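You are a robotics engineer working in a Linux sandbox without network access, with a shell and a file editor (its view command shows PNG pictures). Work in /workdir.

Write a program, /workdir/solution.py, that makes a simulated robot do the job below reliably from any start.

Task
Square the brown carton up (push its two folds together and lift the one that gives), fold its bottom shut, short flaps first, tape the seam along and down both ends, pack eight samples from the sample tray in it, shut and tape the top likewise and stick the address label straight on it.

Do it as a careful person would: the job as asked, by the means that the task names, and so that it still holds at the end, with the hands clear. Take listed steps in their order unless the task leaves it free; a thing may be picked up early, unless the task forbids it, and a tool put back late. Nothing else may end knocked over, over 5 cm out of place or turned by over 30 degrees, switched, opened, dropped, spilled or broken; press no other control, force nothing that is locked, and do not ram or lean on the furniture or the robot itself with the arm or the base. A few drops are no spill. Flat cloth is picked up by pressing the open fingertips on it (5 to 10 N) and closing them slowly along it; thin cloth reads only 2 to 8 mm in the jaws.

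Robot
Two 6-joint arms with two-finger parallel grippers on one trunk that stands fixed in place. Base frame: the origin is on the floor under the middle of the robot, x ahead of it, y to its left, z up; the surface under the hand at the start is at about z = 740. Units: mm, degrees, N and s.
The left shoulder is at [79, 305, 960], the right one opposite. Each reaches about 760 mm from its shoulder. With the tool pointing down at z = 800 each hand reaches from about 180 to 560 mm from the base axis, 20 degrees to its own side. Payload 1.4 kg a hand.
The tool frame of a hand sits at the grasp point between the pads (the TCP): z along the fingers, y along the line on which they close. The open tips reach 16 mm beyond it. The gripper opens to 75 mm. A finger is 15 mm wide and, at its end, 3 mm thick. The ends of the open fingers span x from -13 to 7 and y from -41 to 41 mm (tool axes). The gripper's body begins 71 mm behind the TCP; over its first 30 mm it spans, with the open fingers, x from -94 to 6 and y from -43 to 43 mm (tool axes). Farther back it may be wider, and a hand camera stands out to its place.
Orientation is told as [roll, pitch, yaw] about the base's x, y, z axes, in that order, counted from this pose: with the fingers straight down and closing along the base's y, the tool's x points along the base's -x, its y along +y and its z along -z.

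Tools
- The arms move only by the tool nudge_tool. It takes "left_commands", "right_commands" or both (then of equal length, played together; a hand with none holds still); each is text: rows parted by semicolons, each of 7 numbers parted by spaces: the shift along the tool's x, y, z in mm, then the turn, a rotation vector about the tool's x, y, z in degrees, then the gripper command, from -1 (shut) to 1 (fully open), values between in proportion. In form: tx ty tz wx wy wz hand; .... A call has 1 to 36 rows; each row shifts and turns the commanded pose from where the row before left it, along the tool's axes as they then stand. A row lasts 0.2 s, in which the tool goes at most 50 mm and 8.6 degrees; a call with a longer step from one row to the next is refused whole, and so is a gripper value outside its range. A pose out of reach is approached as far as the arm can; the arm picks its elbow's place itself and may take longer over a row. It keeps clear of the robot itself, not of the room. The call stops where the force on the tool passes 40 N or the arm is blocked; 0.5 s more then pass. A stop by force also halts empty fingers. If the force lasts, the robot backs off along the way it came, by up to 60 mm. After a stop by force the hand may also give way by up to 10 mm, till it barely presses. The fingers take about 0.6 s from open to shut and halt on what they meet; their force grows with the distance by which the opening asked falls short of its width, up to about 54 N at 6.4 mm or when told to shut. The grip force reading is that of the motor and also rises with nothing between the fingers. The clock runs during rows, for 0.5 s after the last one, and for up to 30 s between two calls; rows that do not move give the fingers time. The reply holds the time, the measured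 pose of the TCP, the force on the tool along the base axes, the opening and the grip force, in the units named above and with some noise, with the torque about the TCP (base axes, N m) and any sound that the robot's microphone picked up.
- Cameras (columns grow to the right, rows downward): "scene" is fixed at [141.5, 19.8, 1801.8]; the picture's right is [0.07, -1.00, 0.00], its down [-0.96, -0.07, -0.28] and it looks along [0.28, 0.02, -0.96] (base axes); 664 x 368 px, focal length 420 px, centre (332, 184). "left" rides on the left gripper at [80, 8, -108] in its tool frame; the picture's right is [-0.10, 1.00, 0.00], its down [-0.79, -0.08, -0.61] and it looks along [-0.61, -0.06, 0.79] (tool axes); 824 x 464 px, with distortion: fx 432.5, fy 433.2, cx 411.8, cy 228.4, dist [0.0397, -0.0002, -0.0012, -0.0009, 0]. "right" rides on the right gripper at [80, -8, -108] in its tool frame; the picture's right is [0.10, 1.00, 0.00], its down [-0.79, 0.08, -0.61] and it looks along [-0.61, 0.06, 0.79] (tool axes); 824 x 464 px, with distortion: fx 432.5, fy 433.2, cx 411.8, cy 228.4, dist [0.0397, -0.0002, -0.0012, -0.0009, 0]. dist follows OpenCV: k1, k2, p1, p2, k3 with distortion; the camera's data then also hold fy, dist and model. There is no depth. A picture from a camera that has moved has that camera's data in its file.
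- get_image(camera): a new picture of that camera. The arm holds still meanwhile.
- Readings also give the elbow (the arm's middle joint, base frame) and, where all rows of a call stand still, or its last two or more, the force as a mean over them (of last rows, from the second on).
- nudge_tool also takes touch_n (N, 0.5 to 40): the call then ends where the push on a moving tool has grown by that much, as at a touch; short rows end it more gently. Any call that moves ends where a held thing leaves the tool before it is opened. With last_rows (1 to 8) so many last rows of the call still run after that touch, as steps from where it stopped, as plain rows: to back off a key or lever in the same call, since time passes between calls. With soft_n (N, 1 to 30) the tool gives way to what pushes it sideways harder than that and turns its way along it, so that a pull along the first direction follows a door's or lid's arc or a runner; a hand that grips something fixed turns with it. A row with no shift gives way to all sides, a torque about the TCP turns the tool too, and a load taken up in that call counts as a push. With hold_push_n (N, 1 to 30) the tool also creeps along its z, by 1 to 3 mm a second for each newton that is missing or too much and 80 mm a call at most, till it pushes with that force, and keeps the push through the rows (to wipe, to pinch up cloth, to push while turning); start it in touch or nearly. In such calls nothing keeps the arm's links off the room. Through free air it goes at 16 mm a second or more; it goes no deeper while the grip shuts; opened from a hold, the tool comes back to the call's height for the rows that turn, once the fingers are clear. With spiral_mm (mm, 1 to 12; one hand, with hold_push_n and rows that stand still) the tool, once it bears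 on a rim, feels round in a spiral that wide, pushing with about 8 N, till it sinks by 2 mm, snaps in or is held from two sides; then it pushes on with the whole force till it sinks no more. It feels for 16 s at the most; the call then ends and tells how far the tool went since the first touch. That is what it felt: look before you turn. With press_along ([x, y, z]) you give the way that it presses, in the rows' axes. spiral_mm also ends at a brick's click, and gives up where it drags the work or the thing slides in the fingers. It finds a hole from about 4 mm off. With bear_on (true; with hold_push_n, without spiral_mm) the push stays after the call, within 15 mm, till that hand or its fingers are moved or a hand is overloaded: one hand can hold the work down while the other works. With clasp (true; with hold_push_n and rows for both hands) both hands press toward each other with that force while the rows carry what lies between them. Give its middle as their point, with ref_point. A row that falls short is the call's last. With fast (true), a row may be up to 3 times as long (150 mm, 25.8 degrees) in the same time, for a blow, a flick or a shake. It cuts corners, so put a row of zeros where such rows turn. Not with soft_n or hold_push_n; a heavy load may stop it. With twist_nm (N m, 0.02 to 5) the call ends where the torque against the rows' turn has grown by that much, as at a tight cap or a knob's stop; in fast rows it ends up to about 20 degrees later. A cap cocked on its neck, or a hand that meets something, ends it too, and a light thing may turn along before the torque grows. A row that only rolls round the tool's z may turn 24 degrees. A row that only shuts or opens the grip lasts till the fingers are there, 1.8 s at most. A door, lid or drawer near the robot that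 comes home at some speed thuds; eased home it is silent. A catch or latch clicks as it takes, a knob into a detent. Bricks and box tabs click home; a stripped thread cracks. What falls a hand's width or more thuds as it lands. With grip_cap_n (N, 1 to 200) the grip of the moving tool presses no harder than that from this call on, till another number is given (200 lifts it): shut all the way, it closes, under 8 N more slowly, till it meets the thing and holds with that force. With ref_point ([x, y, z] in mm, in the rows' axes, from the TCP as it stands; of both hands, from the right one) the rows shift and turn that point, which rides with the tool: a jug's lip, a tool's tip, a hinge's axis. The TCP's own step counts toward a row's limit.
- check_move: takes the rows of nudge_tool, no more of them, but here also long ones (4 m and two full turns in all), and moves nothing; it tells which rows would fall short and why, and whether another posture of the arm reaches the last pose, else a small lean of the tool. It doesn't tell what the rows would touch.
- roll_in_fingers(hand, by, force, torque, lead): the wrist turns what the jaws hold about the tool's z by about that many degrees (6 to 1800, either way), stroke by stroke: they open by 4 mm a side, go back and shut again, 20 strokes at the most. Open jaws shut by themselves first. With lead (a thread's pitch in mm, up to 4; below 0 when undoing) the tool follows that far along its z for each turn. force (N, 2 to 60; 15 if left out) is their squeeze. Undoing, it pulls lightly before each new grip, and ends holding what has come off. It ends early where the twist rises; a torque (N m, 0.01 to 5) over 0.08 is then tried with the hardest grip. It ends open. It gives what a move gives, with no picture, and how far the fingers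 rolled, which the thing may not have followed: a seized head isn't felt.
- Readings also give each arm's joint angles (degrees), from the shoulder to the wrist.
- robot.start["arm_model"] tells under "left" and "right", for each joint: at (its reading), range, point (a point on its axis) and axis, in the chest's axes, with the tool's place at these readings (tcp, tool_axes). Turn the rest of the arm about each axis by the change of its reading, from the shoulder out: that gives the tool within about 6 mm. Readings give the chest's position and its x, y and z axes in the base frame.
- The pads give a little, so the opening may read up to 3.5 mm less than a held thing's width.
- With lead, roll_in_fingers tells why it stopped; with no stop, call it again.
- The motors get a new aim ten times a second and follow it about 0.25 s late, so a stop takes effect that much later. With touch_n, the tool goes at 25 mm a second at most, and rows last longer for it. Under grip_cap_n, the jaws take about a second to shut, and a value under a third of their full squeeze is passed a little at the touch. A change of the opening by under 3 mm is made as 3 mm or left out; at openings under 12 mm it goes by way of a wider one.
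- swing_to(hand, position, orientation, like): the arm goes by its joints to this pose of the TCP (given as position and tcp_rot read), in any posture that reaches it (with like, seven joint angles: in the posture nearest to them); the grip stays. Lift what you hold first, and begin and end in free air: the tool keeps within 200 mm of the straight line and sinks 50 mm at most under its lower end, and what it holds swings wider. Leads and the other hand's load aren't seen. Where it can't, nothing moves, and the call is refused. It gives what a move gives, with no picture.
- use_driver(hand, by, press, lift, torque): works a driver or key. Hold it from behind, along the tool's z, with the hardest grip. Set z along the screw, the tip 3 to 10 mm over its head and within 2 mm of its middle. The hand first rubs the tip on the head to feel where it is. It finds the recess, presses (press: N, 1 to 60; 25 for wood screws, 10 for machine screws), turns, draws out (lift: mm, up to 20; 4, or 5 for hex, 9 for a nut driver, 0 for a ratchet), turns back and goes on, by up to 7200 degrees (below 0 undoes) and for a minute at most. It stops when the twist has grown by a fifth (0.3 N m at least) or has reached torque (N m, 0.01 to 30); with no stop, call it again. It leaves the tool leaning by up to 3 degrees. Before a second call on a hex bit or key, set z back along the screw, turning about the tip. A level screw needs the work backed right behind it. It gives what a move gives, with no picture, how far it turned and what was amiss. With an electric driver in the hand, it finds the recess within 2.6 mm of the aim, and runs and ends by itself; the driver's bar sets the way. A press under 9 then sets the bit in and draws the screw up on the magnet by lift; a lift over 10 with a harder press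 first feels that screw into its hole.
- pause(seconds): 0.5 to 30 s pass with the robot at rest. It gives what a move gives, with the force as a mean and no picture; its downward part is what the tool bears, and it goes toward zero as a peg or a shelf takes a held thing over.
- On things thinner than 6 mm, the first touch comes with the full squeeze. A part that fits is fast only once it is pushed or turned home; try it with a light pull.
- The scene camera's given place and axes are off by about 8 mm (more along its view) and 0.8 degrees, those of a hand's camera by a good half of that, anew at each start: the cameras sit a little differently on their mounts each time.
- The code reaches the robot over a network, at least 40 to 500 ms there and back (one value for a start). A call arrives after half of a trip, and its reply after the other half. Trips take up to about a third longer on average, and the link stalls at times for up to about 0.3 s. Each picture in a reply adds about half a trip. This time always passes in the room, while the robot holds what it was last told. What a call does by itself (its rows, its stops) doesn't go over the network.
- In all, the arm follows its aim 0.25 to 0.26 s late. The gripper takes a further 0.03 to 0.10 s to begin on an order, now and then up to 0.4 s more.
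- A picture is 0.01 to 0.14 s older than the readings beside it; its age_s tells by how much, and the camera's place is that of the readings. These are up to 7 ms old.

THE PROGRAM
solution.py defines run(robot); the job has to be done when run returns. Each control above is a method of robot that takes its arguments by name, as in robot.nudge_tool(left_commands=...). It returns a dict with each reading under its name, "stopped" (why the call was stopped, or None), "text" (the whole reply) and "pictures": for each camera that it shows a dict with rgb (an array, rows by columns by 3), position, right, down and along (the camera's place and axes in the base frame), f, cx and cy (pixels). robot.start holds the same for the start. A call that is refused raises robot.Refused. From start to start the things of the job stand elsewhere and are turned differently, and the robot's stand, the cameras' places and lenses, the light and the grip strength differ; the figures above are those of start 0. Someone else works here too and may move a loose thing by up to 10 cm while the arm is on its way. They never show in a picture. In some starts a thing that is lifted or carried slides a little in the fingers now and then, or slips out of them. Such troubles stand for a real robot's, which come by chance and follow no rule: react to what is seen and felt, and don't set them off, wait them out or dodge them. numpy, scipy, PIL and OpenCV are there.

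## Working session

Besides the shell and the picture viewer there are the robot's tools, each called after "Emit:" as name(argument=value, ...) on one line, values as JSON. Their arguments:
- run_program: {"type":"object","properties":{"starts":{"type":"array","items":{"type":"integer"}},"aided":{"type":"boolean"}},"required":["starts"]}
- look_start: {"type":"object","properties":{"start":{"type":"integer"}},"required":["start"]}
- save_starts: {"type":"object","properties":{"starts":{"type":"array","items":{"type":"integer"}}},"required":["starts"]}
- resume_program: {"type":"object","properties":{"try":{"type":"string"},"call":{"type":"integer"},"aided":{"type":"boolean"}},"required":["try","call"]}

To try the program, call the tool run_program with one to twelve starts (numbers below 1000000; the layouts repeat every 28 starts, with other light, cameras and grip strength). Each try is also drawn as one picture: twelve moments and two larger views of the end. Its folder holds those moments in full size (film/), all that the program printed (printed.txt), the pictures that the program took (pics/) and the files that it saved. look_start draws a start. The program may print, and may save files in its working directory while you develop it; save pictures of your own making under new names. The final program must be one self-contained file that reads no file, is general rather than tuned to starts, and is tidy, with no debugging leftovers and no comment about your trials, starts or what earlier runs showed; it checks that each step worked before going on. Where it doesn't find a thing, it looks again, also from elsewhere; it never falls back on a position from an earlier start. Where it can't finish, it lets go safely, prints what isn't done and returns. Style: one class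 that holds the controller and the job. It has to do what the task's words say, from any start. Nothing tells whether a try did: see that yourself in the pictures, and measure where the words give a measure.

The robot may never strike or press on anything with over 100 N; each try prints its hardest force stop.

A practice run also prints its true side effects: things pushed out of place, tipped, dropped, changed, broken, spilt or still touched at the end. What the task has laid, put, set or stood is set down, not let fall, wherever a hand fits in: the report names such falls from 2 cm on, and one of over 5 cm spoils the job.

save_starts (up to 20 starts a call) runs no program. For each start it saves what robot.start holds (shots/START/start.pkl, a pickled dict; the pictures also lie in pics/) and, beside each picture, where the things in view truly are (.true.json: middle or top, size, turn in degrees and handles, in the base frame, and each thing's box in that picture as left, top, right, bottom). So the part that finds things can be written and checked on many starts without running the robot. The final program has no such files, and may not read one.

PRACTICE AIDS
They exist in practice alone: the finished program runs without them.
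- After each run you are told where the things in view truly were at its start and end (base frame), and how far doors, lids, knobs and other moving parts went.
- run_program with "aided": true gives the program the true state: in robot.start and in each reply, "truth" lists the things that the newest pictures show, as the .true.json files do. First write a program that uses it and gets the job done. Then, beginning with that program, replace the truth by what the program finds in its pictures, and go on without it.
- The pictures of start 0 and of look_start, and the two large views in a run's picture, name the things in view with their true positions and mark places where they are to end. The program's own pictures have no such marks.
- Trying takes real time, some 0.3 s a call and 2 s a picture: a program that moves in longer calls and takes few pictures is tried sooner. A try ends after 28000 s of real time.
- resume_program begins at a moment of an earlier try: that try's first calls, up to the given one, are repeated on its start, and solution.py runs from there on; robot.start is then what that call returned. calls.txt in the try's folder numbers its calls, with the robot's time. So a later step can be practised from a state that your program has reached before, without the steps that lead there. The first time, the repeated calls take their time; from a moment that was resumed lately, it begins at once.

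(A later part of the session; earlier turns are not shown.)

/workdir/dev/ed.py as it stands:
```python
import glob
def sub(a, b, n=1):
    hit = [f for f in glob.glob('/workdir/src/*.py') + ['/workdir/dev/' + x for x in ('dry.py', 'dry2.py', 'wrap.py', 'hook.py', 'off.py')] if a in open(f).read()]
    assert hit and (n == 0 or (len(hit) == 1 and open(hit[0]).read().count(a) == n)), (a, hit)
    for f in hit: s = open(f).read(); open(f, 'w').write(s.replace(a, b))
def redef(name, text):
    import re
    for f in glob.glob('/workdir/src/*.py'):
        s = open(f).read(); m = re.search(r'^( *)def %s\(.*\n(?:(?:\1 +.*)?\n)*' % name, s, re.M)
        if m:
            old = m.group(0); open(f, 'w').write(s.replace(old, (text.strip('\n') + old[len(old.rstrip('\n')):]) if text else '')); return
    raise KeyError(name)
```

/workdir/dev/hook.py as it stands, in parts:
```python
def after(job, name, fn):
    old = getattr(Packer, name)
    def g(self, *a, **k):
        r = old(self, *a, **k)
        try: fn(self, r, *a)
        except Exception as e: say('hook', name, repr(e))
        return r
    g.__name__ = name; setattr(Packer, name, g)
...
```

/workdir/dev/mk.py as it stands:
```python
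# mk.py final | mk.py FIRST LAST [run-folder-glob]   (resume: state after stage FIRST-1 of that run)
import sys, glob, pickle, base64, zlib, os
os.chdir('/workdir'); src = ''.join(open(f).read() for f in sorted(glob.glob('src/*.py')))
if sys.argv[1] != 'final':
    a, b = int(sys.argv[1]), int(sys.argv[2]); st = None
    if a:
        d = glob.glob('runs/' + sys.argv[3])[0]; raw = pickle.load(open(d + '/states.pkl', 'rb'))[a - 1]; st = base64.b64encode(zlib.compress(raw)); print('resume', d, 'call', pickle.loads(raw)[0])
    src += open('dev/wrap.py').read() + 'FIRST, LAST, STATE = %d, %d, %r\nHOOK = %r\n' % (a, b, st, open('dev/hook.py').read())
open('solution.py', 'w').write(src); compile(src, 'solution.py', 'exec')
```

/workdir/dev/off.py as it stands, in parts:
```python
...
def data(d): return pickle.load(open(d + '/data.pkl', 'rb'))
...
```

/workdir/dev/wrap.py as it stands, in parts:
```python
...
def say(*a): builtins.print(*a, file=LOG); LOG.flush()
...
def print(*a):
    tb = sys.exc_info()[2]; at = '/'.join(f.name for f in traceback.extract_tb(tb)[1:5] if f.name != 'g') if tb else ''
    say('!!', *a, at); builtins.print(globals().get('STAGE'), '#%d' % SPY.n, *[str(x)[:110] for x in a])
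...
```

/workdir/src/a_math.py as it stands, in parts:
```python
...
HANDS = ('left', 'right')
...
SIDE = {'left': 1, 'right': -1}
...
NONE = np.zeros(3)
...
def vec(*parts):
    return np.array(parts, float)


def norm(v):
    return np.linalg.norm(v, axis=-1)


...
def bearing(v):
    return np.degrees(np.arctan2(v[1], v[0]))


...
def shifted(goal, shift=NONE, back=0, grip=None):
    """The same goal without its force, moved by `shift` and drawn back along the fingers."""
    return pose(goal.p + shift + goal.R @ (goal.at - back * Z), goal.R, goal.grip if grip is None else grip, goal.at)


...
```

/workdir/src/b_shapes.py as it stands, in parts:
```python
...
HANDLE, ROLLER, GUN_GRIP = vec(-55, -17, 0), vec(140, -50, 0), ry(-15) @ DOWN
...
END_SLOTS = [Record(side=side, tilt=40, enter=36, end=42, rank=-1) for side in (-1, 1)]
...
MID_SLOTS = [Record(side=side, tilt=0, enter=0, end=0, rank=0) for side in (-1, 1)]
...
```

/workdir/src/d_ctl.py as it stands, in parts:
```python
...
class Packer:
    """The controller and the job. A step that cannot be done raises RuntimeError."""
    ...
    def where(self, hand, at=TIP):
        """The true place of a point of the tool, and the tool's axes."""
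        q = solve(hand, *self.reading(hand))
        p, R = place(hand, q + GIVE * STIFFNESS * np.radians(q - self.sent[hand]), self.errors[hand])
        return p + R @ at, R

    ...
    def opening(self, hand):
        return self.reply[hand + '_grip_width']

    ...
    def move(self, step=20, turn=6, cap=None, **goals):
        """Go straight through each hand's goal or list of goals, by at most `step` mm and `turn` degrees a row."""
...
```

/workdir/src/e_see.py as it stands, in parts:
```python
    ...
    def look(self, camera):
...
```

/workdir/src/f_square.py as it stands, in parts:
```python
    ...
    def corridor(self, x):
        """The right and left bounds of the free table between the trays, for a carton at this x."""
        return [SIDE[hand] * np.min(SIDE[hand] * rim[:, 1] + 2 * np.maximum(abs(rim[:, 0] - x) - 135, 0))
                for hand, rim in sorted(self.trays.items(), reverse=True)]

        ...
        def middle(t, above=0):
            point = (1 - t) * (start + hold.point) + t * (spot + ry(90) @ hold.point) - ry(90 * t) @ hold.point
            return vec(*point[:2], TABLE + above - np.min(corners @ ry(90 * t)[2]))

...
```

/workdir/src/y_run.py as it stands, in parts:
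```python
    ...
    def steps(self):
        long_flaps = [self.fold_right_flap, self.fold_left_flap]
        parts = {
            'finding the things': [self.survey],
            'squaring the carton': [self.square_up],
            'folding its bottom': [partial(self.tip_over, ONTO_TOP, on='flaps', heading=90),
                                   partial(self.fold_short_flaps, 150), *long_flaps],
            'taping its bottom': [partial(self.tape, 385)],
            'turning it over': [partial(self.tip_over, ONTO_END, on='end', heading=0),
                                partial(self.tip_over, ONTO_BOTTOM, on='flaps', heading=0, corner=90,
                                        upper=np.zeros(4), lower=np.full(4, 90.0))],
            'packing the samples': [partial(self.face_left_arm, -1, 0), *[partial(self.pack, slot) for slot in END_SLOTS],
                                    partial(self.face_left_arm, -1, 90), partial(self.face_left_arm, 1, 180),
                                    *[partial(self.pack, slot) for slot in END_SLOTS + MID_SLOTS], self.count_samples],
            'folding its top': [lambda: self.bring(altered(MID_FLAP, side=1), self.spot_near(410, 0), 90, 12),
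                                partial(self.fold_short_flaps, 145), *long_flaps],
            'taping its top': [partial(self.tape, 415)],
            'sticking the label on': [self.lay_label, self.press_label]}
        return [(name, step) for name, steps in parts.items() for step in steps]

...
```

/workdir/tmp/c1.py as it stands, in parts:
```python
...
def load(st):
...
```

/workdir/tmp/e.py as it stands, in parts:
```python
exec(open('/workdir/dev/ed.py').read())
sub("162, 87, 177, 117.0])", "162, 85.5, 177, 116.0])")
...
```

```bash
cd /workdir; cat dev/dry2.py; grep -n "gun_pitch\|def lift\b\|self.lift(" src/*
```

```text
Dry.look = lambda s, c: None
fit = lambda v, c, sh, g, *a: (g, 1)
tape_depth = lambda *a: 1.0
Dry.clasps = lambda s: True
Dry.insist = lambda s, *a: None
spot = lambda *a: []
Dry.lag = lambda s, h: NONE
Dry.find_things = lambda s, v: s.things
if os.environ.get('AROUND'): Dry.steps = lambda s: [(n, (lambda f=f: (f(), s.back_off(), [s.look_around() for s.tries in (1, 2, 0)]))) for n, f in Packer.steps(s)]
src/h_tape.py:4:    def gun_pitch(self):
src/h_tape.py:24:        pitch = self.gun_pitch()
```

```bash
cd /workdir && echo "Dry.gun_pitch = lambda s: float(os.environ.get('PITCH', 0))" >> dev/dry2.py && (PITCH=9 python3 dev/dry.py 4 25 21 > tmp/d1.txt 2>&1 & PITCH=0 python3 dev/dry.py 4 25 21 > tmp/d0.txt 2>&1; wait); cut -c1-110 tmp/d0.txt; echo; diff tmp/d0.txt tmp/d1.txt | cut -c1-110
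```

```text
t 1086.0000000000007
18 pack:1277 l turn J4+ 21:6
19 pack:1277 l turn J4+ 21:6
22 fold_short_flaps:1027/travel:660 l carton 21:10
22 fold_short_flaps:1027/travel:660 r carton 21:10
23 crease:1066/lead:1052 r body 21:5
23 crease:1068/lead:1052 r body 21:3
25 bring:1061/lead:1052 r body 21:1
25 pinching:1040/let_go:669 r body 21:1
25 pinching:1040/let_go:670 r body 21:1

1c1
< t 1086.0000000000007
---
> t 1086.8000000000006
```

```bash
cd /workdir; grep -H -E "held thing left|slipped" runs/0[6-9]*/log.txt | sed -E 's|runs/||; s|/log.txt:!! Mishap:||; s/the commanded pose is now the measured one//' | cut -c1-170; cat > dev/lab.py <<'E'
import sys,glob,pickle,re
exec(''.join(open(f).read() for f in sorted(glob.glob('/workdir/src/*.py'))))
def T(d,n): return ([t for t in d['r'].get('truth',[]) if t['name'].endswith(n)]+[None])[0]
for run in sorted(sum([glob.glob('/workdir/runs/'+g) for g in sys.argv[1:]],[])):
    try: D=pickle.load(open(run+'/data.pkl','rb'))
    except Exception: continue
    ks=[i for i,d in enumerate(D) if d['at'].startswith('take_label')]
    if ks: print(run[14:],' '.join('%s:%s'%(d['at'][:4],T(d,'address label') and '%.0f'%(T(d,'address label')['yaw']+90)) for d in D[ks[0]:ks[0]+12]), '| c', ' '.join('%.0f'%T(d,'brown carton')['yaw'] for d in D[ks[0]+4:ks[0]+12] if T(d,'brown carton')))
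E
python3 dev/lab.py '087*' '089*'
```

```text
083_start28 stopped in row 6 (left hand): the held thing left the tool;  pack/take/move/play
083_start51 stopped in row 7 (left hand): the held thing left the tool;  pack/take/move/play
085_start32 stopped in row 6 (left hand): the held thing left the tool;  pack/take/move/play
085_start37 stopped in row 7 (left hand): the held thing left the tool;  pack/take/move/play
086_start37 stopped in row 5 (left hand): the held thing left the tool;  pack/take_sample/stand_up
089_start67 stopped in row 5 (left hand): the held thing left the tool;  pack/take_sample/take/move
087_start43 take:0 take:0 take:0 take:-1 labe:16 labe:16 pres:16 pres:16 labe:16 labe:16 lift:16 pres:16 | c 17 17 17 17 17 17 17 17
087_start45 take:0 take:0 take:0 take:-1 labe:17 labe:17 pres:17 pres:17 labe:17 labe:17 lift:17 pres:17 | c 18 18 18 18 18 18 18 18
089_start67 take:0 take:0 take:0 take:0 lay_:17 lay_:17 pres:17 pres:17 lay_:17 lay_:17 lift:17 pres:17 | c 16 16 16 16 16 16 16 16
089_start68 take:0 take:0 take:-1 take:-1 lay_:16 lay_:16 pres:16 pres:16 lay_:16 lay_:16 lift:16 pres:16 | c 16 16 16 16 16 16 16 16
089_start70 take:0 take:0 take:0 take:-1 lay_:16 lay_:16 pres:16 pres:16 lay_:16 lay_:16 lift:16 pres:16 | c 17 17 17 16 16 16 16 16
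089_start74 take:0 take:0 take:0 take:0 lay_:17 lay_:17 pres:17 pres:17 lay_:17 lay_:17 lift:17 pres:17 | c 17 17 17 17 17 17 17 17
089_start76 take:0 take:0 take:0 take:-1 lay_:16 lay_:16 pres:16 pres:16 lay_:16 lay_:16 lift:16 pres:16 | c 17 17 16 16 16 16 16 16
089_start77 take:0 take:0 take:0 take:-1 lay_:19 lay_:18 pres:18 pres:18 lay_:18 lay_:18 lift:18 pres:18 | c 20 20 20 19 19 19 19 19
089_start80 take:0 take:0 take:-3 take:-3 lay_:13 lay_:13 pres:13 pres:13 lay_:13 lay_:13 lift:13 pres:13 | c 16 16 16 16 16 16 16 16
089_start82 take:0 take:0 take:0 take:-1 lay_:16 lay_:15 pres:15 pres:15 lay_:15 lay_:15 lift:15 pres:15 | c 16 16 16 16 16 16 16 16
```

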